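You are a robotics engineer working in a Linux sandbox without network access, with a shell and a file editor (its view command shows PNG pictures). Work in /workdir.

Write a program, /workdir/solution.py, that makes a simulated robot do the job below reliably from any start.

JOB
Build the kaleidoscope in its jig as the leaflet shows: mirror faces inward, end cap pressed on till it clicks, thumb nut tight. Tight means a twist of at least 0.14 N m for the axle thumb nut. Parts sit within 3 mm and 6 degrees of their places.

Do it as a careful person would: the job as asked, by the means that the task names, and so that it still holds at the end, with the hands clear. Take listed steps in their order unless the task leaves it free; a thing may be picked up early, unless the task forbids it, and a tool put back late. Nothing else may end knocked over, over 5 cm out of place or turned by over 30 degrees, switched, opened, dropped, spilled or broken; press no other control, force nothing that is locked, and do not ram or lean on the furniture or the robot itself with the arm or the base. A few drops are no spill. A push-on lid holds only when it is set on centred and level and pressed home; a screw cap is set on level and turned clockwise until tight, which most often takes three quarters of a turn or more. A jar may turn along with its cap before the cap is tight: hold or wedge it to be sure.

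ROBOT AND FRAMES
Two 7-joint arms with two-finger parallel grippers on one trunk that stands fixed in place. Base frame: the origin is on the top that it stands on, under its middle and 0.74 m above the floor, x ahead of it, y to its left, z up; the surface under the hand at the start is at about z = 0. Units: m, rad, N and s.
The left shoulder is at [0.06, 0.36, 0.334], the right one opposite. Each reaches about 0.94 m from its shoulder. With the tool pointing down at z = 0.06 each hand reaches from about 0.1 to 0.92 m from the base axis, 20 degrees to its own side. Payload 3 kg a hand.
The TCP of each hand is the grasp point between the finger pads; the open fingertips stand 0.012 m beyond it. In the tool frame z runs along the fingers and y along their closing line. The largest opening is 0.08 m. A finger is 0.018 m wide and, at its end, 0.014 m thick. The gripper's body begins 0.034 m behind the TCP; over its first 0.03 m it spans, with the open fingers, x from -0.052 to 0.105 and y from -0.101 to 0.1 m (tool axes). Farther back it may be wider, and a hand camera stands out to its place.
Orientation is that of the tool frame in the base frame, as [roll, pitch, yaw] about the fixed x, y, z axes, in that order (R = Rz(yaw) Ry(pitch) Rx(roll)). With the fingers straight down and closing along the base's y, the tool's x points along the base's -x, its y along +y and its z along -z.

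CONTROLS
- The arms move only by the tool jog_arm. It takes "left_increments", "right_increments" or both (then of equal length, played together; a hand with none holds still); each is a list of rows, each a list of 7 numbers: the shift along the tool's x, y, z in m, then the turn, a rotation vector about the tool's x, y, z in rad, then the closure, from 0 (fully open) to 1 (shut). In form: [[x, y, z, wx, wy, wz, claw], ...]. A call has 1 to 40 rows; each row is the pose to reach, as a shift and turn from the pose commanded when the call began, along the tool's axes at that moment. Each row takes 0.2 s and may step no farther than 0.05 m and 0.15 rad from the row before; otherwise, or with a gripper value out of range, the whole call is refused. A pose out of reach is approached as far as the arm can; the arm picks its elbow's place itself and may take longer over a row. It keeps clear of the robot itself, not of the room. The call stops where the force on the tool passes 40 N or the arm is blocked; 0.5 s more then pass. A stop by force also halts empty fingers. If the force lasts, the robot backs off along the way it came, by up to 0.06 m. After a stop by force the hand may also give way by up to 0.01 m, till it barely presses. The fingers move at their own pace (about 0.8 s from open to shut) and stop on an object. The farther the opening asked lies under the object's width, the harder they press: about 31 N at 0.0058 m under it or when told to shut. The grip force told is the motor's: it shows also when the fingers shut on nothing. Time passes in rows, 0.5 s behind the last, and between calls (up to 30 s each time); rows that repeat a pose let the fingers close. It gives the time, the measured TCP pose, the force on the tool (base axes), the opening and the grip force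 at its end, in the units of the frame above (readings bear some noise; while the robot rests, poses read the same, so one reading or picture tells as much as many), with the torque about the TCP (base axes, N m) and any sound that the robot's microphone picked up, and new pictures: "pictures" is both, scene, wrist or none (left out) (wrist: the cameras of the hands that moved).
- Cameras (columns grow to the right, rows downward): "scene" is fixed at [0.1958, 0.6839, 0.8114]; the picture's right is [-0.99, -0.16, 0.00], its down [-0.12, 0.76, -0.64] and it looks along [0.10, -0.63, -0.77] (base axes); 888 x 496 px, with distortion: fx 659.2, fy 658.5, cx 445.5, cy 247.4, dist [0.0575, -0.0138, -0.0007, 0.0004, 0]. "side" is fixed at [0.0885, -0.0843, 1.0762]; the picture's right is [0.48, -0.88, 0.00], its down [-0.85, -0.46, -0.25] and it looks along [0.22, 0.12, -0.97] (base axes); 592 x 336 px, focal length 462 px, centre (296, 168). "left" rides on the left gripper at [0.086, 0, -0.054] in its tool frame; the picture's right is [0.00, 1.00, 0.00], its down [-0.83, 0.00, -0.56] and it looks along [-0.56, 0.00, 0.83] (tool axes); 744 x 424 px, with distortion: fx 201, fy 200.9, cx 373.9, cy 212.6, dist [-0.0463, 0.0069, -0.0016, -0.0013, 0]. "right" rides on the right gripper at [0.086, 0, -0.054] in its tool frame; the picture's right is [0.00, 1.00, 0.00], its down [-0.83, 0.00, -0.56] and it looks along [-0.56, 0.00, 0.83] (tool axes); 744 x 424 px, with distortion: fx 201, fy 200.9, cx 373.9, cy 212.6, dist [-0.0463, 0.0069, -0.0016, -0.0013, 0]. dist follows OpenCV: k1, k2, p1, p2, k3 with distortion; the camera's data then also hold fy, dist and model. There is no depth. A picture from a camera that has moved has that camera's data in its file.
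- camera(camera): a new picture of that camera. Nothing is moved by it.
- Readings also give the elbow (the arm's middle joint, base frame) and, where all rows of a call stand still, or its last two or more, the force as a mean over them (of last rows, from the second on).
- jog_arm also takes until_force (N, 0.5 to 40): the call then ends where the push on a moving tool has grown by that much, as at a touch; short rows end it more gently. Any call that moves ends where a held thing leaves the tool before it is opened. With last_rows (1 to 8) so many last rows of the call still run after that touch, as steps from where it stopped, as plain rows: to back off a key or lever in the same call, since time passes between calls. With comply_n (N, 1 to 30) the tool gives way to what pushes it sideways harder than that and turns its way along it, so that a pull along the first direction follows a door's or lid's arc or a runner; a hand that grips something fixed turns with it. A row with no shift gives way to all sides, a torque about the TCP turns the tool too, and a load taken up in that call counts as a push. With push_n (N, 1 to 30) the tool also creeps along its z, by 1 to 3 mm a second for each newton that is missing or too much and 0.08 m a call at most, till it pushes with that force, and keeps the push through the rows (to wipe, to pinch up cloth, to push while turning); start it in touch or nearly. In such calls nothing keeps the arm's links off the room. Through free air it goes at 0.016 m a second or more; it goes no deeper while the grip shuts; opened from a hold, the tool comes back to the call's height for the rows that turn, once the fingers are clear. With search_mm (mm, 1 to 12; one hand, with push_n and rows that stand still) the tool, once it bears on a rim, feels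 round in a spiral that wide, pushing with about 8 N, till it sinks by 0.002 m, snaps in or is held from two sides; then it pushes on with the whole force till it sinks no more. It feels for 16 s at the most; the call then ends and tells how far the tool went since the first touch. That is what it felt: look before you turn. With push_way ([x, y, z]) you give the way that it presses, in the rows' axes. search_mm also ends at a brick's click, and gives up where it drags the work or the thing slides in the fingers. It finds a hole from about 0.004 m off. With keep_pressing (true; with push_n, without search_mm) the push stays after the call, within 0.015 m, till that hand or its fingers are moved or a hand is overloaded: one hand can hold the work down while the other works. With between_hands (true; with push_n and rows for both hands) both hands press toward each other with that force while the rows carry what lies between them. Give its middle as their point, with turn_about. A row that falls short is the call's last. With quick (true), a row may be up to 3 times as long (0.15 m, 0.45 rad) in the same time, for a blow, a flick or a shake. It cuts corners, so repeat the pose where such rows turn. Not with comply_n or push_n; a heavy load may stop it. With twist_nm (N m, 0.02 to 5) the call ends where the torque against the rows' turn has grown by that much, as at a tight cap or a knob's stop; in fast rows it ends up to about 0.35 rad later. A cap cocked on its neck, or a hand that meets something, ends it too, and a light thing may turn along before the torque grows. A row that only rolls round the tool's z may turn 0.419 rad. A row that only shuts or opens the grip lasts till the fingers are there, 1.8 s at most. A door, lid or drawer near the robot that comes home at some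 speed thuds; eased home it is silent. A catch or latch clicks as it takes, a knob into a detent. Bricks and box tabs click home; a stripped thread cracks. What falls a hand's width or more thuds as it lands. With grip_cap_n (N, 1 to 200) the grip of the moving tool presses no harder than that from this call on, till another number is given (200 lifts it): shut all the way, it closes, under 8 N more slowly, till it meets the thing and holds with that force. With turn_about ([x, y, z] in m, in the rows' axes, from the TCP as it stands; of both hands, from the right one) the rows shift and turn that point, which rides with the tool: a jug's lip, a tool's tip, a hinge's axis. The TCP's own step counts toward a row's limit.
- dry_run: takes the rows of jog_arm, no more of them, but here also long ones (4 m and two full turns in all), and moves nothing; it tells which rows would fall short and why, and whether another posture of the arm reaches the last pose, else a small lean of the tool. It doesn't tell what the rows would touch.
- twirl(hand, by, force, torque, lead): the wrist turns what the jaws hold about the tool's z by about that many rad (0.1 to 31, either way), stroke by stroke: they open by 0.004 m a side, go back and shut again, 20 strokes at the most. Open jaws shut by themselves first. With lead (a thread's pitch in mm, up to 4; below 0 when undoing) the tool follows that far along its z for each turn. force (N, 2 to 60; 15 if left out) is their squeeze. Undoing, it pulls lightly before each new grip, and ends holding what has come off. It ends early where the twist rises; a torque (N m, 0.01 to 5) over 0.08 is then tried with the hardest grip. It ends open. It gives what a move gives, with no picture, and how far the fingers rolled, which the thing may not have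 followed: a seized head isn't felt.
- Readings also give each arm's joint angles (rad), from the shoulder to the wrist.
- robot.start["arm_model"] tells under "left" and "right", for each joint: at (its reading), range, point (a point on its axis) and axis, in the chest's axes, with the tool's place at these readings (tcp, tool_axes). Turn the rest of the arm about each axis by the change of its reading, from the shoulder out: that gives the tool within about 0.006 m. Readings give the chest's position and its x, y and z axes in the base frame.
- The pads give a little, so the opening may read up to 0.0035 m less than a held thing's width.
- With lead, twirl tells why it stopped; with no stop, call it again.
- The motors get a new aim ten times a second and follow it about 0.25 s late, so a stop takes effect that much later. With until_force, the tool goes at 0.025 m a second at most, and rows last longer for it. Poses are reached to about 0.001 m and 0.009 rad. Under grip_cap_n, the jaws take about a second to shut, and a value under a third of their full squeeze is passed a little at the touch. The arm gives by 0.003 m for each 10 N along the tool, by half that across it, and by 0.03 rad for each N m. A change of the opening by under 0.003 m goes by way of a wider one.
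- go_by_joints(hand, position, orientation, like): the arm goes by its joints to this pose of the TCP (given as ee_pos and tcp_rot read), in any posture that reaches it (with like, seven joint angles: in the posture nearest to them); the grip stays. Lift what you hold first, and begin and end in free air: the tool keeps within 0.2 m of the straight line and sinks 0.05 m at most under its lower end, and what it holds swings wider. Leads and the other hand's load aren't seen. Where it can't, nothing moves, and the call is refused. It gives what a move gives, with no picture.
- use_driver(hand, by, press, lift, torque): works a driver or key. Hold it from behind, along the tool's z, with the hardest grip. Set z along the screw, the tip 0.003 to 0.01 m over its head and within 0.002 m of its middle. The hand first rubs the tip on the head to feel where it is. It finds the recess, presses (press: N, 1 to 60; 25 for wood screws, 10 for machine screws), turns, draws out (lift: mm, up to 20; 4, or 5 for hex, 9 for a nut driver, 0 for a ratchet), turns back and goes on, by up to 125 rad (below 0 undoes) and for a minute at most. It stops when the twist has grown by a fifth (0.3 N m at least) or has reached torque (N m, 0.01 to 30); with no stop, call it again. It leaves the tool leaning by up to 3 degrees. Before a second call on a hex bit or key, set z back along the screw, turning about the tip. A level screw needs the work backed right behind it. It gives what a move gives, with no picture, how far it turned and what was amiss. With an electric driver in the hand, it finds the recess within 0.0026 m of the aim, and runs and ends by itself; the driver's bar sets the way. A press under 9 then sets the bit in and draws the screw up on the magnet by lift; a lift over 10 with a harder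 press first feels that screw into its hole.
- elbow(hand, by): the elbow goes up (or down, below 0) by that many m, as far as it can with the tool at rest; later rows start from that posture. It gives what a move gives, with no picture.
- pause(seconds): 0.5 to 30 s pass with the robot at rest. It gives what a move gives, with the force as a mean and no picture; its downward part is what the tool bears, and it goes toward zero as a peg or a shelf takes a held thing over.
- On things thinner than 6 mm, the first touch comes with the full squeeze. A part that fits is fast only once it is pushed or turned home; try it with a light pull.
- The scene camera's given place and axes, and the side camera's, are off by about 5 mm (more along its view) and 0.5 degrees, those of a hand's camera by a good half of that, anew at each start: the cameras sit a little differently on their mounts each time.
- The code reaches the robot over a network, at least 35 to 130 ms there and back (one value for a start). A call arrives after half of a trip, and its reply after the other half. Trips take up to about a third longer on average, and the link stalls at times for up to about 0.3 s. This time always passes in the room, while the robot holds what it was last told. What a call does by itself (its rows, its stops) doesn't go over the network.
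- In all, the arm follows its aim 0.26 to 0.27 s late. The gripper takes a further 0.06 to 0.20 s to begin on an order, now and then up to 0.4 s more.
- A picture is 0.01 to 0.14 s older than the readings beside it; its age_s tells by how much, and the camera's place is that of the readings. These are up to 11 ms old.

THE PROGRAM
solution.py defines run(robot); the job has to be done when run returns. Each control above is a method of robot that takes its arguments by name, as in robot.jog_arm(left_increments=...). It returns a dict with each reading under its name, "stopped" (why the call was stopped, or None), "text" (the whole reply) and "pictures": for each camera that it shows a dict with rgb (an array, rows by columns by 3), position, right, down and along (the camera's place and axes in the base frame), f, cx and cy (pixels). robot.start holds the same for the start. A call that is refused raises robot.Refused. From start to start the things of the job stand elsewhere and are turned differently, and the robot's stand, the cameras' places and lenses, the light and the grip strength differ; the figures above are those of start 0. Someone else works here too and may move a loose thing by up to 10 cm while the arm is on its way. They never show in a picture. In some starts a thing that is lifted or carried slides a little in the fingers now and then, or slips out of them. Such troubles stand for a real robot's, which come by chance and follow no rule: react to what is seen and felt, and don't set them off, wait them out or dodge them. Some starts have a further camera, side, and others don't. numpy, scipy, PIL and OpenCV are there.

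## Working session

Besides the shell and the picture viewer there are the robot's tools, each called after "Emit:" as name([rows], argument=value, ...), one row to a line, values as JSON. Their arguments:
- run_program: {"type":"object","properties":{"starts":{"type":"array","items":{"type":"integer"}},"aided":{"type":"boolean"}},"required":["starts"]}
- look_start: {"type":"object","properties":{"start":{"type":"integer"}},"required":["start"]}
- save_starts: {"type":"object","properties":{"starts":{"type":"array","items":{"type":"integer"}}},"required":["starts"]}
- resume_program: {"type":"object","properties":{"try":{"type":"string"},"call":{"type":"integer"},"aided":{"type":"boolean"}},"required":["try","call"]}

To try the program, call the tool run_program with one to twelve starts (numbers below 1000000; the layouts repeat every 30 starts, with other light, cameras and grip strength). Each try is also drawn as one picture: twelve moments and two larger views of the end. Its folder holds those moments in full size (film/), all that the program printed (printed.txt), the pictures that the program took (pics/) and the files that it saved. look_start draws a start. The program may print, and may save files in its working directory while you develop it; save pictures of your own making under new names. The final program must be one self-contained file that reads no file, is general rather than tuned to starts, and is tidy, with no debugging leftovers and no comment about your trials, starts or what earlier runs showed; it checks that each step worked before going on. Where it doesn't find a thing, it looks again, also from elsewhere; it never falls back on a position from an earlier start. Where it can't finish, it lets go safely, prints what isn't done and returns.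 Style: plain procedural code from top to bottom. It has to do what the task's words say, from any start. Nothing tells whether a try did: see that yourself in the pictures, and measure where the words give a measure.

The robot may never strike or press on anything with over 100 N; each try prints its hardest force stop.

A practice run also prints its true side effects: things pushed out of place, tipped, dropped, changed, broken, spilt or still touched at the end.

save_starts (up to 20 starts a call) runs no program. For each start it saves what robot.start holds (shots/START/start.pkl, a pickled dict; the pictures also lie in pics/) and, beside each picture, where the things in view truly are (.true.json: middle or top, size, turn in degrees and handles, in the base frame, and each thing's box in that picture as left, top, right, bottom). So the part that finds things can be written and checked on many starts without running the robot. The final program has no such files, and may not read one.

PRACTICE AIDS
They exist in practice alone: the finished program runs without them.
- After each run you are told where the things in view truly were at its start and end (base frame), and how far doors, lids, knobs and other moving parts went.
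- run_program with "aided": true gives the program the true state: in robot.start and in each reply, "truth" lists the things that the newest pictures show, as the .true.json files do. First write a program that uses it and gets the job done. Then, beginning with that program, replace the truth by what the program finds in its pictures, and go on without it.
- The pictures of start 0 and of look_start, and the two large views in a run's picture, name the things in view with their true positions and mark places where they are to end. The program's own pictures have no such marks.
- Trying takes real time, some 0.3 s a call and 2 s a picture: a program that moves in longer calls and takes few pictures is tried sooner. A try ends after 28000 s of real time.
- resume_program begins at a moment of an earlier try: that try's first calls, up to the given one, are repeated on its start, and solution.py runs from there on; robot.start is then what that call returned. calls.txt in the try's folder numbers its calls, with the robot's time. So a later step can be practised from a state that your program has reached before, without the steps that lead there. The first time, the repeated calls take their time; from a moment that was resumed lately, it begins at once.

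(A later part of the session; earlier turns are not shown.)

```bash
cd /workdir; cat src/i_job.py
```

```text
# ---------------------------------------------------------------- the steps of the job

def carry_to_seat(name, lift):
    """Takes the held thing to a place so far above its seat. Returns the seat's frame."""
    seats = S.things['barrel'].frame @ seats_of(name)
    works = seats @ inverse(S.grip)
    return seats[go_to_best(works, shifted(works, lift * UP), seat_costs(name, inverse(S.grip)[None])[:, 0])]


def line_up(seat, lift, tip=(0, 0, 0)):
    """Looks at the held thing and sets it so far over the seat; tip is the point of it that must be the most exact."""
    if not look_at_load():
        raise Setback('the held part is not seen where it should be')
    if not grip_suits(S.held_name):
        raise Setback('the part has turned in the fingers')
    wanted = shifted(seat, lift * UP)
    goal = wanted @ inverse(S.grip)
    if np.linalg.norm(rotvec(goal[:3, :3].T @ S.tool[:3, :3])) > 0.05 or np.linalg.norm((goal - S.tool)[:2, 3]) > 0.003:
        settle(shifted(goal, max((S.held.frame - wanted)[2, 3], 0) * UP))
    if jog(goal, step=0.005, force=3):
        if S.held_name in PARTS:
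            # It has met the work too soon, so it hangs lower in the fingers than it seemed to.
            S.grip = inverse(S.tool) @ shifted(S.held.frame, max((wanted - S.held.frame)[2, 3] - 0.005, -0.01) * UP)
        raise Setback('the part touched something on the way to its seat')
    for share in (0, 0.7, 0.7):
        miss = (apply(wanted, tip) - apply(S.held.frame, tip)) * (1, 1, 0)
        if np.linalg.norm(miss) < 0.0004:
            break
        goal = shifted(goal, share * miss)
        settle(goal)


def seen_in_seat(name):
    """Whether a picture shows a thing that was just let go in its seat."""
    item, frame = S.things[name], S.things[name].frame
    share, count = fit([shoot()], [item], [(2, 2, 0.3, 0, 0, 3) if name in MIRRORS else (0.5, 0.5, 1.5, 0, 0, 0)])
    off, item.frame = np.linalg.norm((item.frame - frame)[:3, 3]), frame
    return share > 0.4 and count > 8 and off < 0.003


def leave_seated(name, seat, opening):
    """Lets a part go in its seat and checks that it has stayed there."""
    let_go(seat, opening)
    S.seated.append(name)
    rise(0.045)
    if not seen_in_seat(name) and name in PARTS:
        S.seated.remove(name)
        item = S.things['unseen'] = S.things.pop(name)
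        found = locate(name, LOOKOUTS[:4])
        del S.things['unseen']
        if found:
            raise Setback(f'the {name} has not stayed in its seat')
        S.things[name] = item
        S.seated.append(name)


def insert_mirror(name):
    """Slides a mirror down its groove, its dark back against the wall. A miss is felt and tells which way to shift."""
    fetch(name)
    seat = carry_to_seat(name, 0.125)
    outward = 0.0
    for sideways in (0, 0, 0, 0.0012, -0.0012, 0):
        line_up(seat @ pose((outward, sideways, 0)), 0.111, MIRROR_FOOT)
        lower(0.226, force=2.5, step=0.002)
        bottom = apply(S.held.frame, MIRROR_FOOT)[2]
        if bottom > 0.115:
            outward = np.clip(outward + (-0.0009 if bottom > 0.1205 else 0.0009), -0.0018, 0.0018)
        elif look_at_load() and apply(inverse(seat) @ S.held.frame, MIRROR_FOOT)[0] > -0.0022:
            break
        jog(shifted(S.aim, (0.134 - bottom) * UP), step=0.005)
    else:
        raise Setback('the mirror does not find its groove')
    lower(seat[2, 3] - 0.003, force=5, step=0.004)
    # Where the hand itself has come down on the work, the mirror slides the rest of the way.
    if S.held.frame[2, 3] > seat[2, 3] + (0.09 if hand_gap(S.tool[None], S.width, load=False)[0] < 0.004 else 0.02):
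        raise Setback('the mirror sticks in its groove')
    jog(shifted(S.aim, 0.0015 * UP))
    leave_seated(name, seat, 0.042)


def press_cap(name):
    """Sets the cap over the mirrors' ends and presses it down till it clicks."""
    fetch(name)
    seat = carry_to_seat(name, 0.09)
    line_up(seat, 0.04)
    line_up(seat, 0.02)
    lower(seat[2, 3] - 0.002, force=3, step=0.002)
    if S.held.frame[2, 3] > seat[2, 3] + 0.009:
        feel_down(3)
    for force in (14, 20, 26):
        lower(seat[2, 3] - 0.008, force=force, step=0.002)
        if S.reply.get('heard') or S.held.frame[2, 3] > seat[2, 3] + 0.009:
            break
    if S.held.frame[2, 3] > seat[2, 3] + 0.002:
        raise Setback('the cap does not go home')
    leave_seated(name, seat, 0.036)


def slide_on_axle(name):
    """Takes a part down the axle till it rests on what is below it. Returns its seat."""
    fetch(name)
    seat = carry_to_seat(name, AXLE_TIP + 0.025 - SEAT_HEIGHTS[name])
    for _ in range(4):
        line_up(seat, AXLE_TIP + 0.007 - seat[2, 3])
        lower(seat[2, 3] - 0.004, force=2.5)
        early = S.held.frame[2, 3] - AXLE_TIP
        if early > 0.001:
            # It has met the axle's tip too soon, so it hangs lower in the fingers than it seemed to.
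            S.grip = inverse(S.tool) @ shifted(S.held.frame, -early * UP)
        elif S.held.frame[2, 3] > seat[2, 3] + 0.003:
            feel_down(2 if name == 'nut' else 4)
            lower(seat[2, 3] - 0.004, force=2.5)
        if S.held.frame[2, 3] < min(seat[2, 3] + 0.008, AXLE_TIP - 0.003) and np.linalg.norm((S.held.frame - seat)[:2, 3]) < 0.0035:
            return seat
        jog(shifted(S.aim, (AXLE_TIP + 0.012 - S.held.frame[2, 3]) * UP), step=0.005)
    raise Setback(f'the {name} does not go down the axle')


def stack(name):
    leave_seated(name, slide_on_axle(name), PARTS[name].width + 0.012)


def clear_round_barrel(_):
    """Moves parts out into the open that no hand could take once the wheels stand out over them."""
    wheels = {f'{name} to come': thing(name, S.things['barrel'].frame @ seats_of(name)[0]) for name in ('red wheel', 'green wheel')}
    for name in ('spacer', 'green wheel', 'nut'):
        if S.held:
            put_down()
        if name not in S.things and not locate(name):
            raise Setback(f'the {name} is not to be found')
        things = S.things
        if np.linalg.norm((things[name].frame[:3, 3] - apply(things['barrel'].frame, AXLE))[:2]) < 0.14:
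            S.things = {**things, **wheels}
            cost = best_hand(name, grips_for)[1]
            S.things = things
            if cost > 3:
                pick(name)
                put_down()


def twist_held():
    """Grips the nut hard and turns it on by small steps. Returns the highest twist that it bore, in N m."""
    set_opening(0)
    twists = [0.0]
    while len(twists) < (8 if max(twists) > 0.06 else 4) and max(twists) < 0.22:
        jog(S.aim @ pose(turn=rot('z', 1.5)), force=15)
        twist = reading('moment')[2]
        stand(2)
        twists.append((twist + reading('moment')[2]) / 2)
    set_opening(0.038)
    return max(twists)


def centre_on_nut():
    yaw = np.degrees(np.arctan2(-S.tool[0, 1], S.tool[1, 1]))
    goal = pose(apply(S.things['barrel'].frame, AXLE + (NUT_HOME + 0.016) * UP), rot('z', yaw) @ DOWN)
    if np.linalg.norm((goal - S.tool)[:3, 3]) > 0.004 and jog(goal, step=0.004, force=5):
        raise Setback('the fingers touched something beside the nut')
    settle(goal)


def screw_nut(name):
    """Sets the nut on the axle and spins it down till it is tight."""
    if name not in S.seated:
        let_go(slide_on_axle(name), 0.038)
        S.seated.append(name)
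    else:
        set_opening(0.038)
        works = np.array([S.things[name].frame @ grip(0, yaw, 0) for yaw in range(0, 360, 30)])
        go_to_best(works, shifted(works, 0.05 * UP), np.zeros(len(works)))
    for _ in range(6):
        centre_on_nut()
        reply = note(S.robot.twirl(hand=S.arm.hand, by=16, force=15, torque=0.2, lead=0.8))
        S.closure = float(1 - S.width / 0.08)
        if S.width < 0.028:
            S.seated.remove(name)
            del S.things[name]
            raise Setback('the nut is not on the axle')
        centre_on_nut()
        if twist_held() > (0.15 if reply['stopped'] else 0.19):
            break
    else:
        raise Setback('the nut does not come tight')
    S.things[name].frame = S.things['barrel'].frame @ pose(AXLE + NUT_HOME * UP)
    rise(0.045)
    if not seen_in_seat(name):
        print('The nut is tight, but it is not seen all the way down.')


STEPS = [('survey', survey), *[(name, insert_mirror) for name in MIRRORS], ('cap', press_cap), ('room for the wheels', clear_round_barrel),
         ('red wheel', stack), ('spacer', stack), ('green wheel', stack), ('nut', screw_nut)]
STEP_TIME = 600


def get_clear():
    """Lifts the hand out from among the things."""
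    stand(3)
    if S.closure == 1 and not S.held:
        set_opening(0.04)
    if hand_gap(S.tool[None], S.width)[0] < 0.012:
        rise(0.02)


def succeeds(name, action, *arguments):
    """Does something that may go wrong. Tells whether it worked."""
    try:
        action(*arguments)
        return True
    except (Setback, S.robot.Refused) as setback:
        print(f'{name}: {setback}')
        S.failures[name, S.arm.hand] += 1.5 if isinstance(setback, NoWay) else 0.2
        return False


def attempt(name, step):
    """Tries a step until it has worked or has taken too long; now and then the part is set down and taken anew. Tells whether it has worked."""
    deadline = S.reply['t'] + STEP_TIME
    for tries in range(1, 21):
        if succeeds(name, step, name) or (name in S.seated and name != 'nut'):
            return True
        succeeds(name, get_clear) or succeeds(name, get_clear)
        if S.reply['t'] > deadline:
            break
        if S.held and tries % 2 == 0 and not succeeds(name, put_down):
            succeeds(name, get_clear)
    return False


def begin(robot):
    vars(S).clear()
    vars(S).update(robot=robot, arms={hand: read_arm(robot.start, hand) for hand in OTHER}, board=thing('board', pose((0.38, -0.15, 0))),
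                   things={}, seated=[], failures=Counter(), held=None, held_name=None, closure=0.0)
    switch_arm('left')
    note(robot.start)


def run(robot):
    begin(robot)
    left = [name for name, _ in STEPS]
    for name, step in STEPS:
        if not attempt(name, step):
            break
        left.remove(name)
    for _ in range(3):
        if S.held and not succeeds('setting down', put_down):
            succeeds('setting down', get_clear)
    succeeds('parking', get_clear)
    succeeds('parking', park)
    print('Not done: ' + ', '.join(left) if left else 'The kaleidoscope is built.')
```

```bash
cd /workdir; cat src/e_see.py src/f_find.py
```

```text
# ---------------------------------------------------------------- seeing: models are fitted to the edges in pictures

STEP = 0.25
CAMERA = np.array([0.086, 0.0, -0.054])


def view_of(picture):
    axes = np.array([picture['right'], picture['down'], picture['along']]).T
    return SimpleNamespace(image=picture['rgb'].astype(np.float32), camera=pose(apply(S.tool, CAMERA), spin(rotvec(axes))),
                           focus=np.array([picture['f'], picture.get('fy', picture['f'])]),
                           centre=np.array([picture['cx'], picture['cy']]), dist=picture.get('dist', np.zeros(5)),
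                           tool=S.tool, opening=S.width)


def shoot():
    note(S.robot.pause(seconds=0.5), S.aim)
    return view_of(S.robot.camera(camera=S.arm.hand)['pictures'][S.arm.hand])


def eye_of(view):
    return (view.camera @ S.arm.mount)[:3, 3]


def project(view, points):
    local = apply(inverse(view.camera @ S.arm.mount), points)
    x, y = np.clip(local[:, :2] / np.maximum(local[:, 2:], 1e-3), -2.5, 2.5).T
    k1, k2, p1, p2, k3 = view.dist
    r = x * x + y * y
    radial = 1 + r * (k1 + r * (k2 + r * k3))
    return view.centre + view.focus * np.c_[x * radial + 2 * p1 * x * y + p2 * (r + 2 * x * x),
                                            y * radial + 2 * p2 * x * y + p1 * (r + 2 * y * y)]


def sample(image, pixels):
    pixels = pixels.astype(np.float32)
    return cv2.remap(image, pixels[..., 0], pixels[..., 1], cv2.INTER_CUBIC, borderMode=cv2.BORDER_REPLICATE)


def pierce(points, ends, planes):
    """Which of the lines from the points to the ends pass through the convex solid that the planes bound."""
    here, there = points @ planes[:, :3].T - planes[:, 3], ends @ planes[:, :3].T - planes[:, 3]
    share = here / (here - there + 1e-12)
    return np.where(here > there, share, 0).max(1, initial=0) < np.where(here > there, 1, share).min(1, initial=1)


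def in_sight(view, points, own=None):
    """Which points lie in the picture with nothing known in front of them. own is the thing that they belong to."""
    eye, pixels = eye_of(view), project(view, points)
    seen = ((pixels > 4) & (pixels < np.array(view.image.shape[1::-1]) - 5)).all(1)
    blockers = [(view.tool, np.c_[np.r_[np.eye(3), -np.eye(3)], np.r_[high, -low]], 0.0005) for low, high in hand_blocks(view.opening)[:6]]
    for item in {id(item): item for item in (S.board, S.held, own, *S.things.values()) if item}.values():
        blockers += [(item.frame, part.planes, -0.0003 if item is own or item is S.board else 0.0015) for part in item.solids]
    for frame, planes, growth in blockers:
        normals = planes[:, :3] @ frame[:3, :3].T
        seen[seen] = ~pierce(points[seen], eye, np.c_[normals, planes[:, 3] + growth + normals @ frame[:3, 3]])
    return seen


def rim_of(part, spacing):
    """Points round a solid's outline and its direction there."""
    if part.round:
        middle = part.outline.mean(0)
        radius = np.linalg.norm(part.outline[0] - middle)
        spokes = ring(1, max(12, int(2 * np.pi * (radius + 0.001) / spacing)))
        return middle + radius * spokes, spokes[:, ::-1] * (-1, 1)
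    points, ways = [], []
    for corner, side in zip(part.outline, np.roll(part.outline, -1, 0) - part.outline):
        shares = np.linspace(0, 1, int(np.linalg.norm(side) / spacing) + 1)[1:-1]
        points.append(corner + np.outer(shares, side))
        ways.append(np.tile(unit(side), (len(shares), 1)))
    return np.concatenate(points), np.concatenate(ways)


def silhouette(part, eye):
    """Points on a solid's outline as the eye sees it, and the outline's direction there, anticlockwise."""
    sight = eye - (*part.outline.mean(0), part.high)
    spacing = np.linalg.norm(sight) / 100
    rim, way = rim_of(part, spacing)
    facing = ((eye[:2] - rim) * way[:, ::-1] * (1, -1)).sum(1) > 0
    points, ways = [], []
    for z, lid_faces, sign in ((part.high, eye[2] > part.high, 1), (part.low, eye[2] < part.low, -1)):
        points.append(np.c_[rim, np.full(len(rim), z)][facing != lid_faces])
        ways.append(np.c_[way, np.zeros(len(rim))][facing != lid_faces] * (sign if lid_faces else -sign))
    facing = part.planes[:-2, :3] @ eye > part.planes[:-2, 3]
    heights = np.linspace(part.low, part.high, int((part.high - part.low) / spacing * np.linalg.norm(unit(sight)[:2])) + 1)[1:-1]
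    for corner in np.flatnonzero(facing != np.roll(facing, 1)):
        points.append(np.c_[np.tile(part.outline[corner], (len(heights), 1)), heights])
        ways.append(np.tile(-UP if facing[corner] else UP, (len(heights), 1)))
    return np.concatenate(points), np.concatenate(ways)


def edges_of(item, view):
    """The edge points that a thing shows in a view and their directions, both in the thing's frame, and their tints."""
    eye = apply(inverse(item.frame), eye_of(view))
    # A flat marking is not made out at a grazing angle.
    parts = [part for part in item.solids if part.tint and (part.high - part.low > 0.00015 or abs(unit(eye)[2]) > 0.35)]
    points, ways = zip(*[silhouette(part, eye) for part in parts])
    tints = np.repeat([part.tint for part in parts], [len(some) for some in points], axis=0)
    points, ways = np.concatenate(points), np.concatenate(ways)
    seen = in_sight(view, apply(item.frame, points), item)
    # Nor is an edge in front of its own colour.
    for part in parts:
        seen &= ~((tints == part.tint).all(1) & pierce(points, 2 * points - eye, part.planes - (0, 0, 0, 0.0005)))
    return points[seen], ways[seen], tints[seen]


def pad_edges(view):
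    """The same for the faces that the black finger pads turn to the camera, in the tool frame."""
    side = view.opening / 2 / MM
    outlines = [silhouette(solid(oblong(-8.75, 8.75, y, y + 9.6), -4, 9.1), CAMERA) for y in (side, -side - 9.6)]
    points, ways = map(np.concatenate, zip(*outlines))
    keep = (points[:, 0] > 0.0087) & (np.abs(points[:, 1]) > (side + 3) * MM)
    return points[keep], ways[keep], np.tile(DARK, (keep.sum(), 1))


def contrasts(view, pixels, normals, tints, reach):
    """How sharply the tint falls across each edge, in steps from -reach to reach pixels outward.

    Brass may glare instead, and a mirror's face may show any colour. An edge of its back must have green on the inside.
    """
    offsets = np.arange(-reach / STEP - 2, reach / STEP + 3) * STEP
    lines = pixels[:, None] + offsets[:, None] * normals[:, None]
    colours = sum(sample(view.image, lines + shift * normals[:, None, ::-1] * (1, -1)) for shift in (-1, 0, 1)) / 3
    glaring = (tints == BRASS).all(1)[:, None] & (np.roll(colours[..., 0], 3, 1)[:, :-4] > 240)
    colours = colours * S.arm.balance
    falls = colours[:, :-4] - colours[:, 4:]
    light = colours[:, len(offsets) // 2 - 8:len(offsets) // 2 + 9].mean((1, 2))
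    tinted = (falls * tints[:, None]).sum(2)
    # The camera sharpens its pictures, which draws a faint reversed edge on each side of a strong one.
    tinted -= 0.12 * np.maximum(maximum_filter1d(-tinted, 25), 0)
    red, green, _ = np.moveaxis(np.roll(colours, 7, 1)[:, 2:-2], -1, 0)
    backing = np.maximum(tinted, falls @ (-1, 1, 0)) * np.clip(((green - red) / (green + 10) - 0.03) / 0.15, 0, 1)
    tinted = np.where((tints == MIRROR_BACK).all(1)[:, None], backing, tinted)
    change = np.abs(falls).mean(2)
    change = (tints == GREY).all(1)[:, None] * (change - 0.2 * maximum_filter1d(change, 25))
    return np.maximum.reduce([tinted, glaring * np.maximum(falls.mean(2), 0), change]) / (light[:, None] + 25)


def best_change(peaks, slopes, amounts, change, search):
    """The change of the unknowns that brings most edge points onto peaks of contrast, and how well each then lies."""
    reach = (peaks.shape[1] - 1) / 2 * STEP
    random = np.random.default_rng(0)
    for scale in (1, 0.4, 0.15) if search else ():
        table = gaussian_filter1d(maximum_filter1d(peaks, 3 + 2 * int(reach * scale / 4)), 1.5)
        tries = change + search * scale * np.r_[[0 * change], random.normal(size=(700, len(change)))]
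        columns = np.clip((slopes @ tries.T + reach) / STEP + 0.5, 0, peaks.shape[1] - 1).astype(int)
        change = tries[np.argmax(np.take_along_axis(table, columns, 1).sum(0) - ((amounts + tries) ** 2).sum(1))]
    for width in (1.0, 0.8, 0.6, 0.6, 0.6):
        misses = np.arange(peaks.shape[1]) * STEP - reach - (slopes @ change)[:, None]
        pulls = peaks * np.exp(-0.5 * (misses / width) ** 2)
        pull = pulls.sum(1)
        weights, misses = 4 * pull / (pull + 0.3), (pulls * misses).sum(1) / (pull + 1e-9)
        change = change + np.linalg.solve((slopes.T * weights) @ slopes + np.eye(len(change)), slopes.T @ (weights * misses) - amounts - change)
    S.dbg = 0, 0, 0, misses, pull
    return change, np.minimum(pull / 0.5, 1)


def fit(views, items, spreads, mount_spread=(0, 0, 0, 0, 0, 0)):
    """Moves things, and the camera on its mount, until their edges lie on those in the pictures.

    A spread tells how unsure a frame is, in mm and degrees: along and about its own axes if the hand carries it, else the base's.
    Returns the share of the edge points that found an edge, and their number.
    """
    pivots = [item.frame if item is S.held else pose(middle_of(item)) for item in items] + [S.arm.mount]
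    rests = inverse(pivots) @ np.array([item.frame for item in items] + [S.arm.mount])
    spread = (np.array([*spreads, mount_spread]) * np.repeat([MM, np.pi / 180], 3)).ravel()
    basis = np.diag(spread)[spread > 0]

    def place(amounts):
        *frames, S.arm.mount = pivots @ np.array([pose(change[:3], spin(change[3:])) for change in (amounts @ basis).reshape(-1, 6)]) @ rests
        for item, frame in zip(items, frames):
            item.frame = frame

    def pixels_at(amounts, ahead=0.0):
        place(amounts)
        return [project(view, apply(item.frame, points + ahead * ways)) for view, item, points, ways, _ in edges]

    amounts, swell = np.zeros(len(basis)), 0.0
    for search in (1.0, 0.25, 0.0):
        edges = [(view, item, *edges_of(item, view)) for view in views for item in items]
        if any(mount_spread):
            edges += [(view, SimpleNamespace(frame=view.tool), *pad_edges(view)) for view in views]
        edges = [edge for edge in edges if len(edge[2])]
        if not edges:
            return 0.0, 0
        pixels = pixels_at(amounts)
        normals = [unit(ahead - here)[:, ::-1] * (-1, 1) for ahead, here in zip(pixels_at(amounts, 1e-4), pixels)]
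        slopes = np.array([((np.concatenate(pixels_at(amounts + step)) - np.concatenate(pixels)) * np.concatenate(normals)).sum(1)
                           for step in 0.01 * np.eye(len(basis))]).T / 0.01
        reach = int(min(3 + 2.5 * search * np.median(np.linalg.norm(slopes, axis=1)), 30))
        contrast = np.concatenate([contrasts(edge[0], here, normal, edge[4], reach) for edge, here, normal in zip(edges, pixels, normals)])
        peaks = np.where(contrast >= maximum_filter1d(contrast, 5), contrast ** 2 / (contrast ** 2 + 0.06 ** 2), 0)
        # Blur makes a whole outline look a little larger or smaller, which is one more unknown.
        change, found = best_change(peaks, np.c_[slopes, np.full(len(slopes), 0.15)], np.r_[amounts, 0], np.r_[0 * amounts, swell], search)
        amounts, swell = amounts + change[:-1], change[-1]
        place(amounts)
    return found.mean(), len(found)


# ---------------------------------------------------------------- finding things

CELL = 0.0025


def from_above(view, xs, ys, lift):
    """A grid of points a little over the table or the board, and the colour that the view shows at each."""
    points = np.stack(np.broadcast_arrays(xs[:, None], ys, 0.0), -1)
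    points[..., 2] = floor_at(points, 0) + lift
    pixels = project(view, points.reshape(-1, 3)).reshape(len(xs), len(ys), 2)
    return points, sample(view.image, pixels) * S.arm.balance


def find_board(view):
    """Lays the board's outline over the wood that a view shows. Tells whether it fits."""
    xs, ys = np.arange(0.05, 0.65, 0.005), np.arange(-0.7, 0.7, 0.005)
    points, colours = from_above(view, xs, ys, 0)
    red, green, blue = np.moveaxis(colours, -1, 0) + 1
    wooden = (red > 0.97 * green) & (red < 1.4 * green) & (red > 1.15 * blue)
    votes = in_sight(view, points.reshape(-1, 3)).reshape(wooden.shape) * np.where(wooden, 1.0, -1.0)
    size = (2 * BOARD_HALF / 0.005).astype(int)
    inner, outer = [cv2.boxFilter(votes, -1, (int(size[1] + more), int(size[0] + more)), normalize=False, borderType=cv2.BORDER_CONSTANT)
                    for more in (0, 16)]
    row, column = np.unravel_index(np.argmax(2 * inner - outer), votes.shape)
    S.board.frame = pose((xs[row], ys[column], 0))
    fit([view], [S.board], [(10, 10, 0, 0, 0, 1)])
    mount = S.arm.mount
    share, count = fit([view], [S.board], [(2, 2, 0, 0, 0, 0.3)], (2, 2, 2, 0.2, 0.2, 0.2))
    S.arm.mount = mount
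    return share > 0.6 and count > 150


def colours_at(view, points, own=None):
    """The balanced colours at those of the points that are in sight."""
    return (sample(view.image, project(view, points)[None])[0] * S.arm.balance)[in_sight(view, points, own)]


def balance_colours(views):
    points = apply(S.board.frame, [(x, y, BOARD_TOP + 0.001) for x in np.arange(-0.14, 0.15, 0.02) for y in np.arange(-0.34, 0.35, 0.02)])
    wood = np.median(np.concatenate([colours_at(view, points) for view in views]), axis=0)
    S.arm.balance = S.arm.balance * WOOD / wood * wood.mean()


def round_scores(part, colours):
    """How well a part's colour and size fit at each cell of a map, and how far it stands out there."""
    vivid = np.ptp(colours, axis=-1) * (-0.5 if part.tint is DARK else 0.7)
    tint = ((colours @ part.tint + vivid) / (colours.mean(-1) + 25)).astype(np.float32)
    inside, nearby = [cv2.GaussianBlur(tint, (0, 0), share * part.radius / CELL) for share in (0.45, 0.3)]
    steps = np.round(ring(1.5 * part.radius + 0.005, 12) / CELL).astype(int)
    contrast = inside - np.sort([np.roll(nearby, step, (0, 1)) for step in steps], axis=0)[-4]
    return contrast + inside, contrast, np.zeros(contrast.shape)


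def strip_scores(colours):
    """The same for a lying mirror, which is bluer than the wood on both its sides, with its best heading at each cell."""
    tint = np.clip(colours @ GREY / (colours.mean(-1) + 25), 0, 0.3).astype(np.float32)
    cells = np.stack(np.mgrid[-32:33, -32:33], -1) * CELL
    headings, contrasts = np.arange(0, 180, 10), []
    for heading in headings:
        along, across = np.moveaxis(cells @ rot('z', heading)[:2, :2], -1, 0)
        zones = [(np.abs(along) < 0.061) & (np.abs(across - middle) < half) for middle, half in ((0, 0.015), (0.025, 0.006), (-0.025, 0.006))]
        zones.append((np.abs(np.abs(along) - 0.071) < 0.006) & (np.abs(across) < 0.015))
        inside, left, right, ends = [cv2.filter2D(tint, -1, zone / zone.sum()) for zone in zones]
        contrasts.append(inside - 0.7 * np.maximum(left, right) - 0.3 * ends)
    return np.max(contrasts, 0), np.max(contrasts, 0), headings[np.argmax(contrasts, 0)]


def blobs(name, view):
    """Places in a view that have about a thing's colour and size, each as a score and a pose."""
    middle = S.board.frame[:3, 3]
    points, colours = from_above(view, middle[0] + np.arange(-0.32, 0.42, CELL), middle[1] + np.arange(-0.6, 0.6, CELL), 0.007)
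    score, contrast, heading = round_scores(PARTS[name], colours) if name in PARTS else strip_scores(colours)
    peaks = (contrast > 0.08) & (contrast >= cv2.dilate(contrast, np.ones((7, 7))))
    points, score, heading = points[peaks], score[peaks], heading[peaks]
    eye = eye_of(view)
    ways = unit(points - eye)
    nearest = eye + np.maximum(ways @ (S.body[:, :3] - eye).T, 0)[..., None] * ways[:, None]
    off_robot = (np.linalg.norm(nearest - S.body[:, :3], axis=-1) > 0.75 * S.body[:, 3]).all(1)
    keep = off_robot & (room_gap(points) > 0) & (ways[:, 2] < -0.4) & in_sight(view, points)
    return [(score[i], pose(points[i], rot('z', heading[i]))) for i in np.flatnonzero(keep)]


def likely_places(name, views):
    """The best few blobs that lie apart from one another and from the other things."""
    places = []
    for _, place in sorted([blob for view in views for blob in blobs(name, view)], key=lambda blob: -blob[0]):
        apart = all(np.linalg.norm((place - other)[:3, 3]) > min(radius_of(name), 0.04) for other in places)
        if len(places) < 8 and apart and not implausible(thing(name if name in PARTS else 'mirror', place)):
            places.append(place)
    return places


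def resting_poses(name, place, tilt):
    """The ways that a part may lie round a place with that tilt."""
    beyond = (np.abs((inverse(S.board.frame) @ place)[:2, 3]) - BOARD_HALF).max()
    overhang = tilt == PROPPED and beyond > -PARTS[name].radius
    floors = [floor for floor, possible in ((BOARD_TOP, beyond < 0.008), (0, beyond > PARTS[name].radius - 0.012 or overhang)) if possible]
    upright = tilt % 180 == 0
    headings = [0] if upright else range(0, 180 if name == 'spacer' else 360, 60 if tilt == PROPPED else 45)
    twists = (0, 40, 80) if name == 'cap' and (upright or tilt == PROPPED) else [0]
    doubt = (1, 1, 0.7, 2, 2, 3 * (name == 'cap')) if tilt == PROPPED else (1, 1, 0, 0, 0, 3 * (name == 'cap' or not upright))
    turns = [rot('z', heading) @ rot('y', tilt) @ rot('z', twist) for heading, twist in product(headings, twists)]
    return [thing(name, laid(thing(name, pose(turn=turn)), (*place[:2, 3], floor)), doubt) for turn, floor in product(turns, floors)]


def fallen_mirrors(place, propped):
    """The ways that a mirror may lie along a place's x axis, flat or propped up."""
    ground = np.r_[place[:2, 3], floor_at(place[:3, 3], 0)]
    props = [(0, 0.024), (0, 0.008), (10, 0), (-10, 0), (20, 0), (-20, 0)] if propped else [(0, 0)]
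    return [thing('fallen mirror', laid(thing('mirror', pose(turn=place[:3, :3] @ rot('y', slope - 90))), ground + height * UP),
                  (1.3, 1.3, 1.2 * propped, 1.2 * propped, 1.2 * propped, 1)) for slope, height in props]


def shows_back(mirror, views):
    """Whether the side of a mirror that the views show is its dark green back."""
    colours = [colours_at(view, apply(mirror.frame, MIRROR_FACE * (np.sign(apply(inverse(mirror.frame), eye_of(view))[0]), 1, 1)), mirror)
               for view in views]
    red, green, blue = np.concatenate(colours).T
    return np.sum((green > 1.07 * red) & (green > 0.95 * blue)) > 0.6 * len(red)


def match(item, views, size):
    """Fits a lying thing that may be so many mm off. Gives how well it fits, from 0 to 1; the usual way of lying counts for more."""
    share, count = fit(views, [item], [size * item.doubt])
    unusual = item.doubt[2] > 0 if item.kind == 'fallen mirror' else tilt_of(item.frame) > 2
    return share * count / (count + 2) - 0.05 * unusual


def implausible(item):
    """Whether a thing would lie right in another one, or be propped up on nothing."""
    skin, propped = apply(item.frame, skin_of(item)), item.doubt[2] > 0
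    if item.kind == 'fallen mirror':
        return depth_of(skin) > 0.004 or (propped and (skin[:, 2] - floor_at(skin, 0)).max() < 0.006)
    if propped and depth_of(skin - 0.004 * UP) < max(depth_of(skin), 0) + 0.0002:
        return True
    return item.kind in PARTS and any(np.linalg.norm(middle_of(item) - middle_of(other)) < 0.8 * max(radius_of(name), radius_of(item.kind))
                                      for name, other in S.things.items() if name in PARTS)


def best_pose(name, places, views, size):
    """How well a thing fits at the best of the places, and the thing as it lies there. The likeliest place comes first."""
    tilts, ranks = PARTS[name].tilts if name in PARTS else (0, PROPPED), range(len(places))
    best = (0, None)
    for rank, tilt in [*product(ranks[:1], tilts), *product(ranks[1:], tilts[:1]), *product(ranks[1:3], tilts[1:])]:
        if best[0] < (0.8 if rank and tilt else 0.88):
            items = resting_poses(name, places[rank], tilt) if name in PARTS else fallen_mirrors(places[rank], tilt > 0)
            handicap = 0.04 * (rank > 0)
            best = max([best] + [(match(item, views, size) - handicap - 0.25 * implausible(item), item) for item in items], key=lambda found: found[0])
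    return best


def turn_to_marker(wheel, views, nearly=False):
    """Turns a wheel's frame so that its one yellow or blue pane lies at 120 degrees; if it nearly does, by the spokes alone."""
    spots = np.concatenate([np.c_[ring(radius, 120), np.full(120, 0.004)] for radius in (0.02, 0.025, 0.03)])
    turns = np.exp(1j * np.arctan2(spots[:, 1], spots[:, 0]))
    marker = spokes = 0
    for view in views:
        points = apply(wheel.frame, spots)
        red, green, blue = (sample(view.image, project(view, points)[None])[0] * S.arm.balance).T + 5
        weight = in_sight(view, points, wheel) / np.linalg.norm(eye_of(view) - wheel.frame[:3, 3]) ** 2
        odd = (green - blue > 0.65 * (red - blue)) & (blue < 0.6 * red) if wheel.kind == 'red wheel' else blue > 1.35 * np.maximum(red, green)
        pale = np.minimum.reduce([red, green, blue]) / np.maximum.reduce([red, green, blue])
        marker, spokes = marker + (weight * odd) @ turns, spokes - (weight * (pale - pale.mean())) @ turns ** 6
    angle = np.radians(120) if nearly else np.angle(marker)
    angle += np.angle(spokes * np.exp(-6j * angle)) / 6
    wheel.frame = wheel.frame @ pose(turn=rot('z', np.degrees(angle) - 120))


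def orient(item, views):
    """Settles what an outline does not tell: how a wheel is turned, and which side of a fallen mirror is up."""
    if 'wheel' in item.kind and tilt_of(item.frame) < 90:
        turn_to_marker(item, views)
    elif item.kind == 'fallen mirror' and shows_back(item, views) != (item.frame[2, 0] > 0):
        item.frame = item.frame @ pose(turn=rot('z', 180))


def in_holder(name):
    place = np.multiply(HOLDERS[MIRRORS.index(name)], MM)
    return thing('mirror', S.board.frame @ pose((*place, 0.1382)), (1, 1, 0.1, 0.3, 0.5, 0.7))


def on_barrel(name):
    """The ways that a part may have come down in its seat or on the way there."""
    seat = S.things['barrel'].frame @ seats_of(name)[0]
    lifts = np.arange(0, (0.139 if name == 'cap' else AXLE_TIP + 0.002) - seat[2, 3], 0.005)
    return [thing(name, shifted(seat, lift * UP), (0.3, 0.3, 1, 0.7, 0.7, name == 'cap')) for lift in lifts]


def find(name, views):
    """Looks for a loose thing all over the views, and for the next part to be fitted on the barrel too. Tells whether it was found."""
    S.things.pop(name, None)
    if name in MIRRORS and any(match(in_holder(name), [view], 1) > 0.75 and shows_back(in_holder(name), [view]) for view in views):
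        S.things[name] = in_holder(name)
        return True
    quality = 0
    if name in PARTS and len(S.seated) == len(MIRRORS) + list(SEAT_HEIGHTS).index(name):
        quality, item = max([(match(item, views, 2), item) for item in on_barrel(name)], key=lambda found: found[0])
    if quality < 0.76:
        quality, item = best_pose(name, likely_places(name, views), views, 4)
    S.dbg2 = quality, 0
    if quality < 0.68:
        return False
    S.things[name] = item
    orient(item, views)
    return True
```

```bash
cd /workdir; cat src/g_look.py; cat dev_tail.py; cat x_inject.py; cat build.sh; cat lq.sh; cat inj.py
```

```text
# ---------------------------------------------------------------- looking round

# Places for the right camera in the board's frame, each with the hand's yaws to choose from and its lean. The left one mirrors them.
LOOKOUTS = (((0, -0.22, 0.34), (60, 90, 30, 0), 34), ((0.003, 0.003, 0.31), (90, 60, 120), 34),
            ((0.06, -0.16, 0.36), (180, 160, 140), 20), ((0.02, 0.15, 0.37), (200, 180, 160), 30), ((0.086, 0, 0.32), (180, 160), 0),
            ((-0.12, -0.1, 0.3), (30, 0, 60), 34), ((0.1, -0.3, 0.3), (0, 30, 60), 34), ((-0.08, 0.2, 0.33), (60, 30, 90), 34),
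            ((0.13, 0.1, 0.33), (120, 90, 60), 34), ((-0.08, -0.32, 0.28), (0, -30, 30), 45))


def look_from(eye, yaws, lean):
    """A list with the view from a place, empty if the arm cannot get there."""
    turns = [rot('z', S.arm.sense * yaw) @ rot('y', lean) @ DOWN for yaw in yaws]
    tools = np.array([pose(eye - turn @ CAMERA, turn) for turn in turns])
    try:
        go_to_best(tools, tools, np.where(hand_gap(tools, S.width) > 0.012, 0.3 * np.arange(len(tools)), np.inf), 2.0)
    except NoWay:
        return []
    return [shoot()]


def look_from_lookout(eye, yaws, lean):
    return look_from(apply(S.board.frame, np.multiply(eye, (1, S.arm.sense, 1))), yaws, lean)


def stands_in_holder(name):
    return name in MIRRORS and tilt_of(S.things[name].frame) < 30


def lay_out_board():
    """Puts the jig, the barrel and the mirrors where the board holds them."""
    S.things.update({name: in_holder(name) for name in MIRRORS}, jig=thing('jig', S.board.frame), barrel=thing('barrel', S.board.frame))


def tour(slack):
    """Sets the camera's colours and mount right by the board and the barrel, which may be off by slack. Returns the views."""
    views = [view for lookout in LOOKOUTS[:5] for view in look_from_lookout(*lookout)]
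    if len(views) < 3:
        raise Setback('the camera cannot be brought round the board')
    balance_colours(views)
    if slack:
        fit(views, [S.board], [(8, 8, 0, 0, 0, 0.5)])
    fit(views, [S.board], [np.multiply(slack, (1.5, 1.5, 0, 0, 0, 0.2))], (2.5, 2.5, 4, 0.3, 0.3, 0.3))
    if slack:
        lay_out_board()
    fixtures = [S.board, S.things['jig'], S.things['barrel']]
    if fit(views, fixtures, [np.multiply(slack, (1, 1, 0, 0, 0, 0.2))] * 3, (1, 1, 1, 0.1, 0.1, 0.1))[0] < 0.7:
        raise Setback('the board and the barrel do not look as they should')
    S.arm.calibrated = True
    return views


def survey(_):
    """Finds the board and the parts with the right hand's camera."""
    use_hand('right')
    for eye in ((0.35, -0.05, 0.47), (0.33, -0.17, 0.52), (0.33, 0.08, 0.52)):
        views = look_from(np.array(eye), (0, 30), 34)
        if views and find_board(views[0]):
            break
    else:
        raise Setback('the board is not to be seen')
    lay_out_board()
    views += tour(1)
    for name in PARTS:
        find(name, views)


def take_over(hand):
    """Goes on with that hand, whose camera is first set right if it has not been used yet."""
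    use_hand(hand)
    if not S.arm.calibrated:
        review(tour(0))


def locate(name, lookouts=LOOKOUTS):
    """Looks for a loose part from one place after another. Tells whether it was found."""
    views = []
    for lookout in lookouts:
        views = views[-2:] + look_from_lookout(*lookout)
        review(views, name)
        if name in S.things and (name in PARTS or len(views) > 1):
            break
    return name in S.things


def study(name):
    """Finds a lying thing anew from several places close round it."""
    eyes = middle_of(S.things[name]) + np.c_[ring(0.08, 4, 45), np.full(4, 0.2)]
    find(name, [view for eye in eyes for view in look_from(eye, range(0, 360, 45), 34)])


def review(views, wanted=None):
    """Checks the loose parts against fresh views, and looks in them for those that are not where they were.

    Only the wanted part is given up for lost where it is neither seen in its place nor found elsewhere.
    """
    for name in [wanted] * (wanted in MIRRORS) + list(PARTS):
        if name in S.seated or name == S.held_name:
            continue
        item = S.things.get(name)
        if item:
            frame = item.frame
            share, count = fit(views, [item], [1.5 * item.doubt])
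            item.frame = frame
            if share > 0.55 or count < 12:
                continue
        if not find(name, views) and item and name != wanted:
            S.things[name] = item


def shoot_aside(place):
    """A list with a view of a place from one side, after which the hand comes back. It is empty if there is no room for that."""
    here = S.aim
    for turn in (40, -40, 20, -20):
        way = np.array([pose(place, rot('z', share * turn)) @ pose(-place) @ here for share in (0.3, 0.6, 1)])
        q, gap, room = trace(S.q[None], way[-1])
        if hand_gap(way, S.width).min() > 0.008 and gap[0] > 0.012 and room[0] > 0.07:
            try:
                by_joints(way[-1], q[0])
            except S.robot.Refused:
                continue
            view = shoot()
            settle(here)
            return [view]
    return []


def look_closely(name, first):
    """Makes sure of a lying thing's place from just above it. At first it is seen from two sides, which tells how it lies."""
    views, item = [shoot()], S.things[name]
    before = middle_of(item)
    quality = match(item, views, 2)
    if stands_in_holder(name):
        if quality < 0.5 or not shows_back(item, views):
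            del S.things[name]
            raise Setback('no dark mirror back is to be seen in the holder')
        return
    if first:
        views += shoot_aside(before)
        quality = match(item, views, 1)
        del S.things[name]
        other_quality, other = best_pose(name, [pose(middle_of(item), rot('z', heading_of(item.frame)))], views, 2)
        S.things[name] = other if other_quality > max(quality + 0.04, 0.6) else item
        orient(S.things[name], views)
    if first or quality < 0.55:
        review(views, name)
    if S.things.get(name) is item and quality < 0.55:
        del S.things[name]
    if S.things.get(name) is not item or np.linalg.norm(middle_of(item) - before) > 0.006:
        raise Setback(f'the {name} does not lie as it did')


def look_at_load():
    """Measures how the held thing sits in the fingers: about as before, or else sunk or swung. Tells whether it was seen."""
    view, item = shoot(), S.held
    before, tool_axes, found = item.frame, np.abs(S.grip[:3, :3]), []
    if S.held_name in MIRRORS:
        near, far = np.array([(0.7, 0.7, 0.6, 0.4, 1.5, 0.7), (1, 0.7, 1.5, 0.4, 3.5, 0.7)])
    else:
        cornered = S.held_name == 'cap'
        near = np.r_[1, 1, cornered * np.r_[0.4, (0.4, 1.5, 0.7) @ tool_axes]]
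        far = np.r_[(1.8, 0.6, 1.8) @ tool_axes, (1.2, 3, 2.4) @ tool_axes * (1, 1, cornered)]
    for sunk, spread, handicap in ((0, near, 0), (0, far, 0.04), (0.0035, far, 0.04), (0.007, far, 0.05), (0, 2.3 * far, 0.05)):
        item.frame = shifted(before, -sunk * UP)
        found.append((fit([view], [item], [spread])[0] - handicap, item.frame))
        if max(share for share, _ in found) > 0.95:
            break
    share, item.frame = max(found, key=lambda found: found[0])
    if share < 0.5:
        item.frame = before
        return False
    if 'wheel' in item.kind:
        turn_to_marker(item, [view], nearly=True)
    S.grip = inverse(S.tool) @ item.frame
    return True


# ================================================================ development hooks
import json, os, pickle, time
np.set_printoptions(precision=2, suppress=True, linewidth=220)
_log = [None]; _n = [0, 0, 0]; _t0 = time.time()
def LOG(*a):
    if _log[0] is None: _log[0] = open('log.txt', 'w')
    print(*a, file=_log[0], flush=True)
def vec(f): return np.r_[f[:3, 3] * 1000, np.degrees(rotvec(f[:3, :3]))]
def state():
    st = {k: v for k, v in vars(S).items() if k not in ('robot', 'dbg', 'dbg2')}
    st['reply'] = {k: v for k, v in S.reply.items() if k not in ('pictures', 'text', 'arm_model')}
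    return st
class Proxy:
    def __init__(self, robot): self.r = robot; self.start = robot.start; self.Refused = robot.Refused
    def __getattr__(self, name):
        def call(**k):
            h = S.arm.hand
            try: r = getattr(self.r, name)(**k)
            except self.Refused as e:
                LOG('  - REFUSED', name, h, np.array(k.get('position', 0)) * 1000, np.array(k.get('like', 0)), 'from', S.q, str(e)[:100]); raise
            _n[0] += 1
            if name == 'camera':
                _n[1] += 1; pic = dict(r['pictures'][k['camera']]); pic['state'] = state(); pic['truth'] = r.get('truth')
                pic['rgb'] = cv2.imencode('.png', pic['rgb'])[1]
                pickle.dump(pic, open('p%03d.pkl' % _n[1], 'wb')); LOG('  %d PIC %d' % (_n[0], _n[1]), 'drift', _n[2])
                for t in r.get('truth') or []:
                    w = S.held.kind.split()[0] if S.held else '-'
                    if w in t['name'] and t['centre'][2] > .085: LOG('      truth', t['name'], t['centre'], t['yaw'], t['tilt'], t['foot_top_z'])
            elif name == 'pause' and k['seconds'] == 0.5: _n[2] = (np.array(r[h + '_ee_pos']) - S.tool[:3, 3]) * 1000
            else:
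                opt = {a: b for a, b in k.items() if 'incr' not in a and a not in ('position', 'orientation', 'like', 'hand', 'push_way')}
                extra = {a: b for a, b in r.items() if b and not a.startswith(('left_', 'right_', 'chest', 'right joints', 'left joints', 'stopped in')) and a not in ('text', 'truth', 'pictures', 't', 'stopped')}
                LOG('  %d %s%s t%.0f/%.0f' % (_n[0], name[:3], h[0].upper(), r['t'], time.time() - _t0), (np.array(r[h + '_ee_pos']) * 1000).round(1), np.array(r[h + '_joint angles']), 'w%.1f' % (r[h + '_grip_width'] * 1000),
                    'F', r[h + '_ft_force'], r[h + '_moment'][2], opt or '', extra or '', ('STOP ' + r['stopped'].replace('the force on the tool changed by as much as was asked', 'touch')[:130].split(';')[0]) if r['stopped'] else '')
            return r
        return call
_fit = fit
def fit(views, items, spreads, *a):
    before = items[0].frame; r = _fit(views, items, spreads, *a)
    if not S.__dict__.get('quiet'): LOG('    fit', items[0].kind, '%.2f %d' % r, 'moved', vec(inverse(before) @ items[0].frame), 'at', vec(items[0].frame)[:3], 'mount %s' % vec(S.arm.mount) if a else '')
    return r
def _quiet(f):
    def g(*a, **k):
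        q = S.__dict__.get('quiet'); S.quiet = True
        try: r = f(*a, **k)
        finally: S.quiet = q
        if f.__name__ == 'find': LOG('    find', a[0], r, '%.2f %d' % getattr(S,'dbg2',(0,0)), (vec(S.things[a[0]].frame)[:3], round(float(tilt_of(S.things[a[0]].frame)))) if r else '')
        if f.__name__ == 'best_pose' and not q and r[1]: LOG('    best_pose %.2f tilt %.0f' % (r[0], tilt_of(r[1].frame)))
        if f.__name__ == 'effort': LOG('    effort', a[0], a[1].__name__, S.arm.hand, '%.2f' % r)
        return r
    return g
find, best_pose, review, effort = _quiet(find), _quiet(best_pose), _quiet(review), _quiet(effort)
def _logged(f):
    def g(*a, **k):
        LOG('>', f.__name__, *[x if isinstance(x, str) else round(x, 3) for x in a if isinstance(x, (str, float))]); return f(*a, **k)
    return g
draw_out, pick, put_down, line_up, locate, get_clear, carry_to_seat, seen_in_seat, park = map(_logged, (draw_out, pick, put_down, line_up, locate, get_clear, carry_to_seat, seen_in_seat, park))
_print = print
def print(*a, **k):
    if 'file' in k: return _print(*a, **k)
    LOG('PRINT', *a)
    if a[0].startswith(('Not done', 'The ')): _print(*a)
_attempt = attempt
def attempt(name, step):
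    LOG('=== STEP', name, 'after call', _n[0]); pickle.dump((state(), _n[0]), open('state_%s.pkl' % name.replace(' ', '_'), 'wb'))
    return _attempt(name, step)
_run = run
def run(robot):
    global STEPS, begin
    cfg = json.load(open('/workdir/dev.json'))
    if cfg.get('exp'): exec(open('/workdir/' + cfg['exp']).read(), globals())
    names = [n for n, _ in STEPS]
    if cfg.get('state'):
        st, _n[0] = pickle.load(open('/workdir/runs/%s/state_%s.pkl' % (cfg['state'], cfg['step'].replace(' ', '_')), 'rb'))
        for it in [*st['things'].values(), st['board']]: it.solids = SHAPES[it.kind]
        STEPS = STEPS[names.index(cfg['step']):]
        def begin(robot): vars(S).update(st); S.robot = robot
    STEPS = [s for s in STEPS if s[0] not in cfg.get('skip', [])]
    if cfg.get('until'): STEPS = STEPS[:[n for n, _ in STEPS].index(cfg['until']) + 1]
    _run(Proxy(robot))
    LOG('END real', round(time.time() - _t0), 'cpu', round(time.process_time()))
_cfg = json.load(open('/workdir/dev.json'))
rng = np.random.default_rng(int(abs(robot.start['right_ee_pos'][0]) * 1e6) + _cfg.get('seed', 0)) if 'robot' in globals() else np.random.default_rng(os.getpid())
_doom = [None]; _dropped = Counter()
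_take_hold, _jog, _by_joints = take_hold, jog, by_joints
def take_hold(name):
    _take_hold(name); _doom[0] = None
    if any(k in name for k in _cfg['drop']) and not _dropped[name]:
        _doom[0] = rng.uniform(*_cfg.get('range', (0.02, 0.35))); _seat[0] = rng.integers(2)
        if rng.random() < _cfg.get('seat', 0): _doom[0] = 9
_seat = [0]; _line_up = line_up
def line_up(*a):
    if _doom[0] is not None and _seat[0]: _fall(np.zeros(3), 0)
    _line_up(*a)
    if _doom[0] is not None: _fall(np.zeros(3), 0)
def _fall(direction, speed):
    _doom[0] = None; _dropped[S.held_name] += 1
    LOG('DROP', S.held_name, 'at', vec(S.tool)[:3])
    held, name = S.held, S.held_name; S.held = None; S.closure = 1 - (S.width + 0.012) / 0.08
    play([[*(direction * speed * i), 0, 0, 0] for i in (1, 2, 3)], None); stand(2)
    S.closure = 1.0; S.held = held; stand(5)
    LOG('NOT DROPPED'); raise Setback('caught again')
def jog(goal, step=0.03, force=8):
    if S.held and _doom[0] is not None:
        length = np.linalg.norm((goal - S.tool)[:3, 3])
        if length > _doom[0]:
            _jog(between(S.aim, goal, _doom[0] / length), step, force); _fall(unit((inverse(S.tool) @ goal)[:3, 3]), 0.005)
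        _doom[0] -= length
    return _jog(goal, step, force)
def by_joints(goal, like):
    if S.held and _doom[0] is not None:
        length = np.linalg.norm((goal - S.tool)[:3, 3])
        if length > _doom[0] + 0.03:
            q = S.q + (like - S.q) * _doom[0] / length
            _by_joints(chain(q[None])[0][0], q); _fall(unit((inverse(S.tool) @ goal)[:3, 3]), min(0.015, (length - _doom[0]) / 3))
        _doom[0] = max(_doom[0] - length, 0.001)
    return _by_joints(goal, like)
_attempt2 = attempt
def attempt(name, step):
    ok = _attempt2(name, step); LOG('RESULT', name, ok, 't', S.reply['t'])
    if not ok:
        _print('FAILED', name)
        if S.held: succeeds(name, put_down); succeeds(name, get_clear)
    return True
STEP_TIME = _cfg.get('time', 300)
STEPS = [(a, stack if a == 'nut' else b) for a, b in STEPS]
#!/bin/bash
cd /workdir
cat src/[a-z]_*.py > lib.py
if [ "$1" = final ]; then grep -v 'S\.dbg' lib.py > solution.py; else cat lib.py dev_tail.py > solution.py; fi
python -m py_compile solution.py
#!/bin/bash
# log of one step without plain moves: lq.sh RUN STEP [first] [last] [width]
awk -v s="=== STEP $2" 'index($0,"=== STEP")==1{on=(index($0,s)==1)} on' runs/$1/log.txt | grep -v "go_[LR]\|truth kal" | sed -e 's/  */ /g; s/\] \[[^]]*\] w/] w/; s/ F \[[^]]*\] [-0-9.]*//; s/ t[0-9]*\/[0-9]*//; s/ drift.*//; s/.head pan, tilt.: \[[^]]*\]//; s/ {} //; s/stopped in row [0-9]* ([a-z]* hand)//' -e "s/{'until_force': \([0-9.]*\)}/u\1/" | cut -c1-${5:-130} | sed -n "${3:-1},${4:-60}p"
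import glob,re,sys,pickle,numpy as np
from collections import Counter
for f in sorted(glob.glob(f'runs/{sys.argv[1]}_*/log.txt')):
    run=f.split('/')[1]
    for blk in open(f).read().split('=== STEP ')[1:]:
        name=blk.split(' after')[0]; res=re.search(r'RESULT .* (True|False) t ([\d.]+)',blk)
        drops=list(re.finditer(r'DROP (.*) at (\[.*\])',blk))
        msgs=Counter(re.sub(r'(the )?(red |green )?(wheel|cap|nut|spacer|mirror \d?) ?','',m)[:34] for m in re.findall(r'PRINT [^:]*: (.*)',blk) if 'slipped' not in m)
        if not drops and not msgs and res and res[1]=='True': continue
        info=''
        for d in drops:
            key=d[1].split()[0]
            for n in re.findall(r'PIC (\d+)',blk[d.end():])[:6]:
                p=pickle.load(open('runs/%s/p%03d.pkl'%(run,int(n)),'rb')); t=[t for t in p['truth'] or [] if key in t['name']]
                if t:
                    B=p['state']['board'].frame[:3,3]; at=np.array(d[2][1:-1].split(),float)
                    info+=' %s from %s -> %s tilt %d yaw %d p%s'%(key,(at-B*1000).round().astype(int),((t[0]['centre']-B)*1000).round().astype(int),t[0]['tilt'],t[0]['yaw'],n); break
            else: info+=' %s unseen'%key
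        print(run[9:],name[:6],'ok  ' if res and res[1]=='True' else 'FAIL',info,dict(msgs) or '')
```

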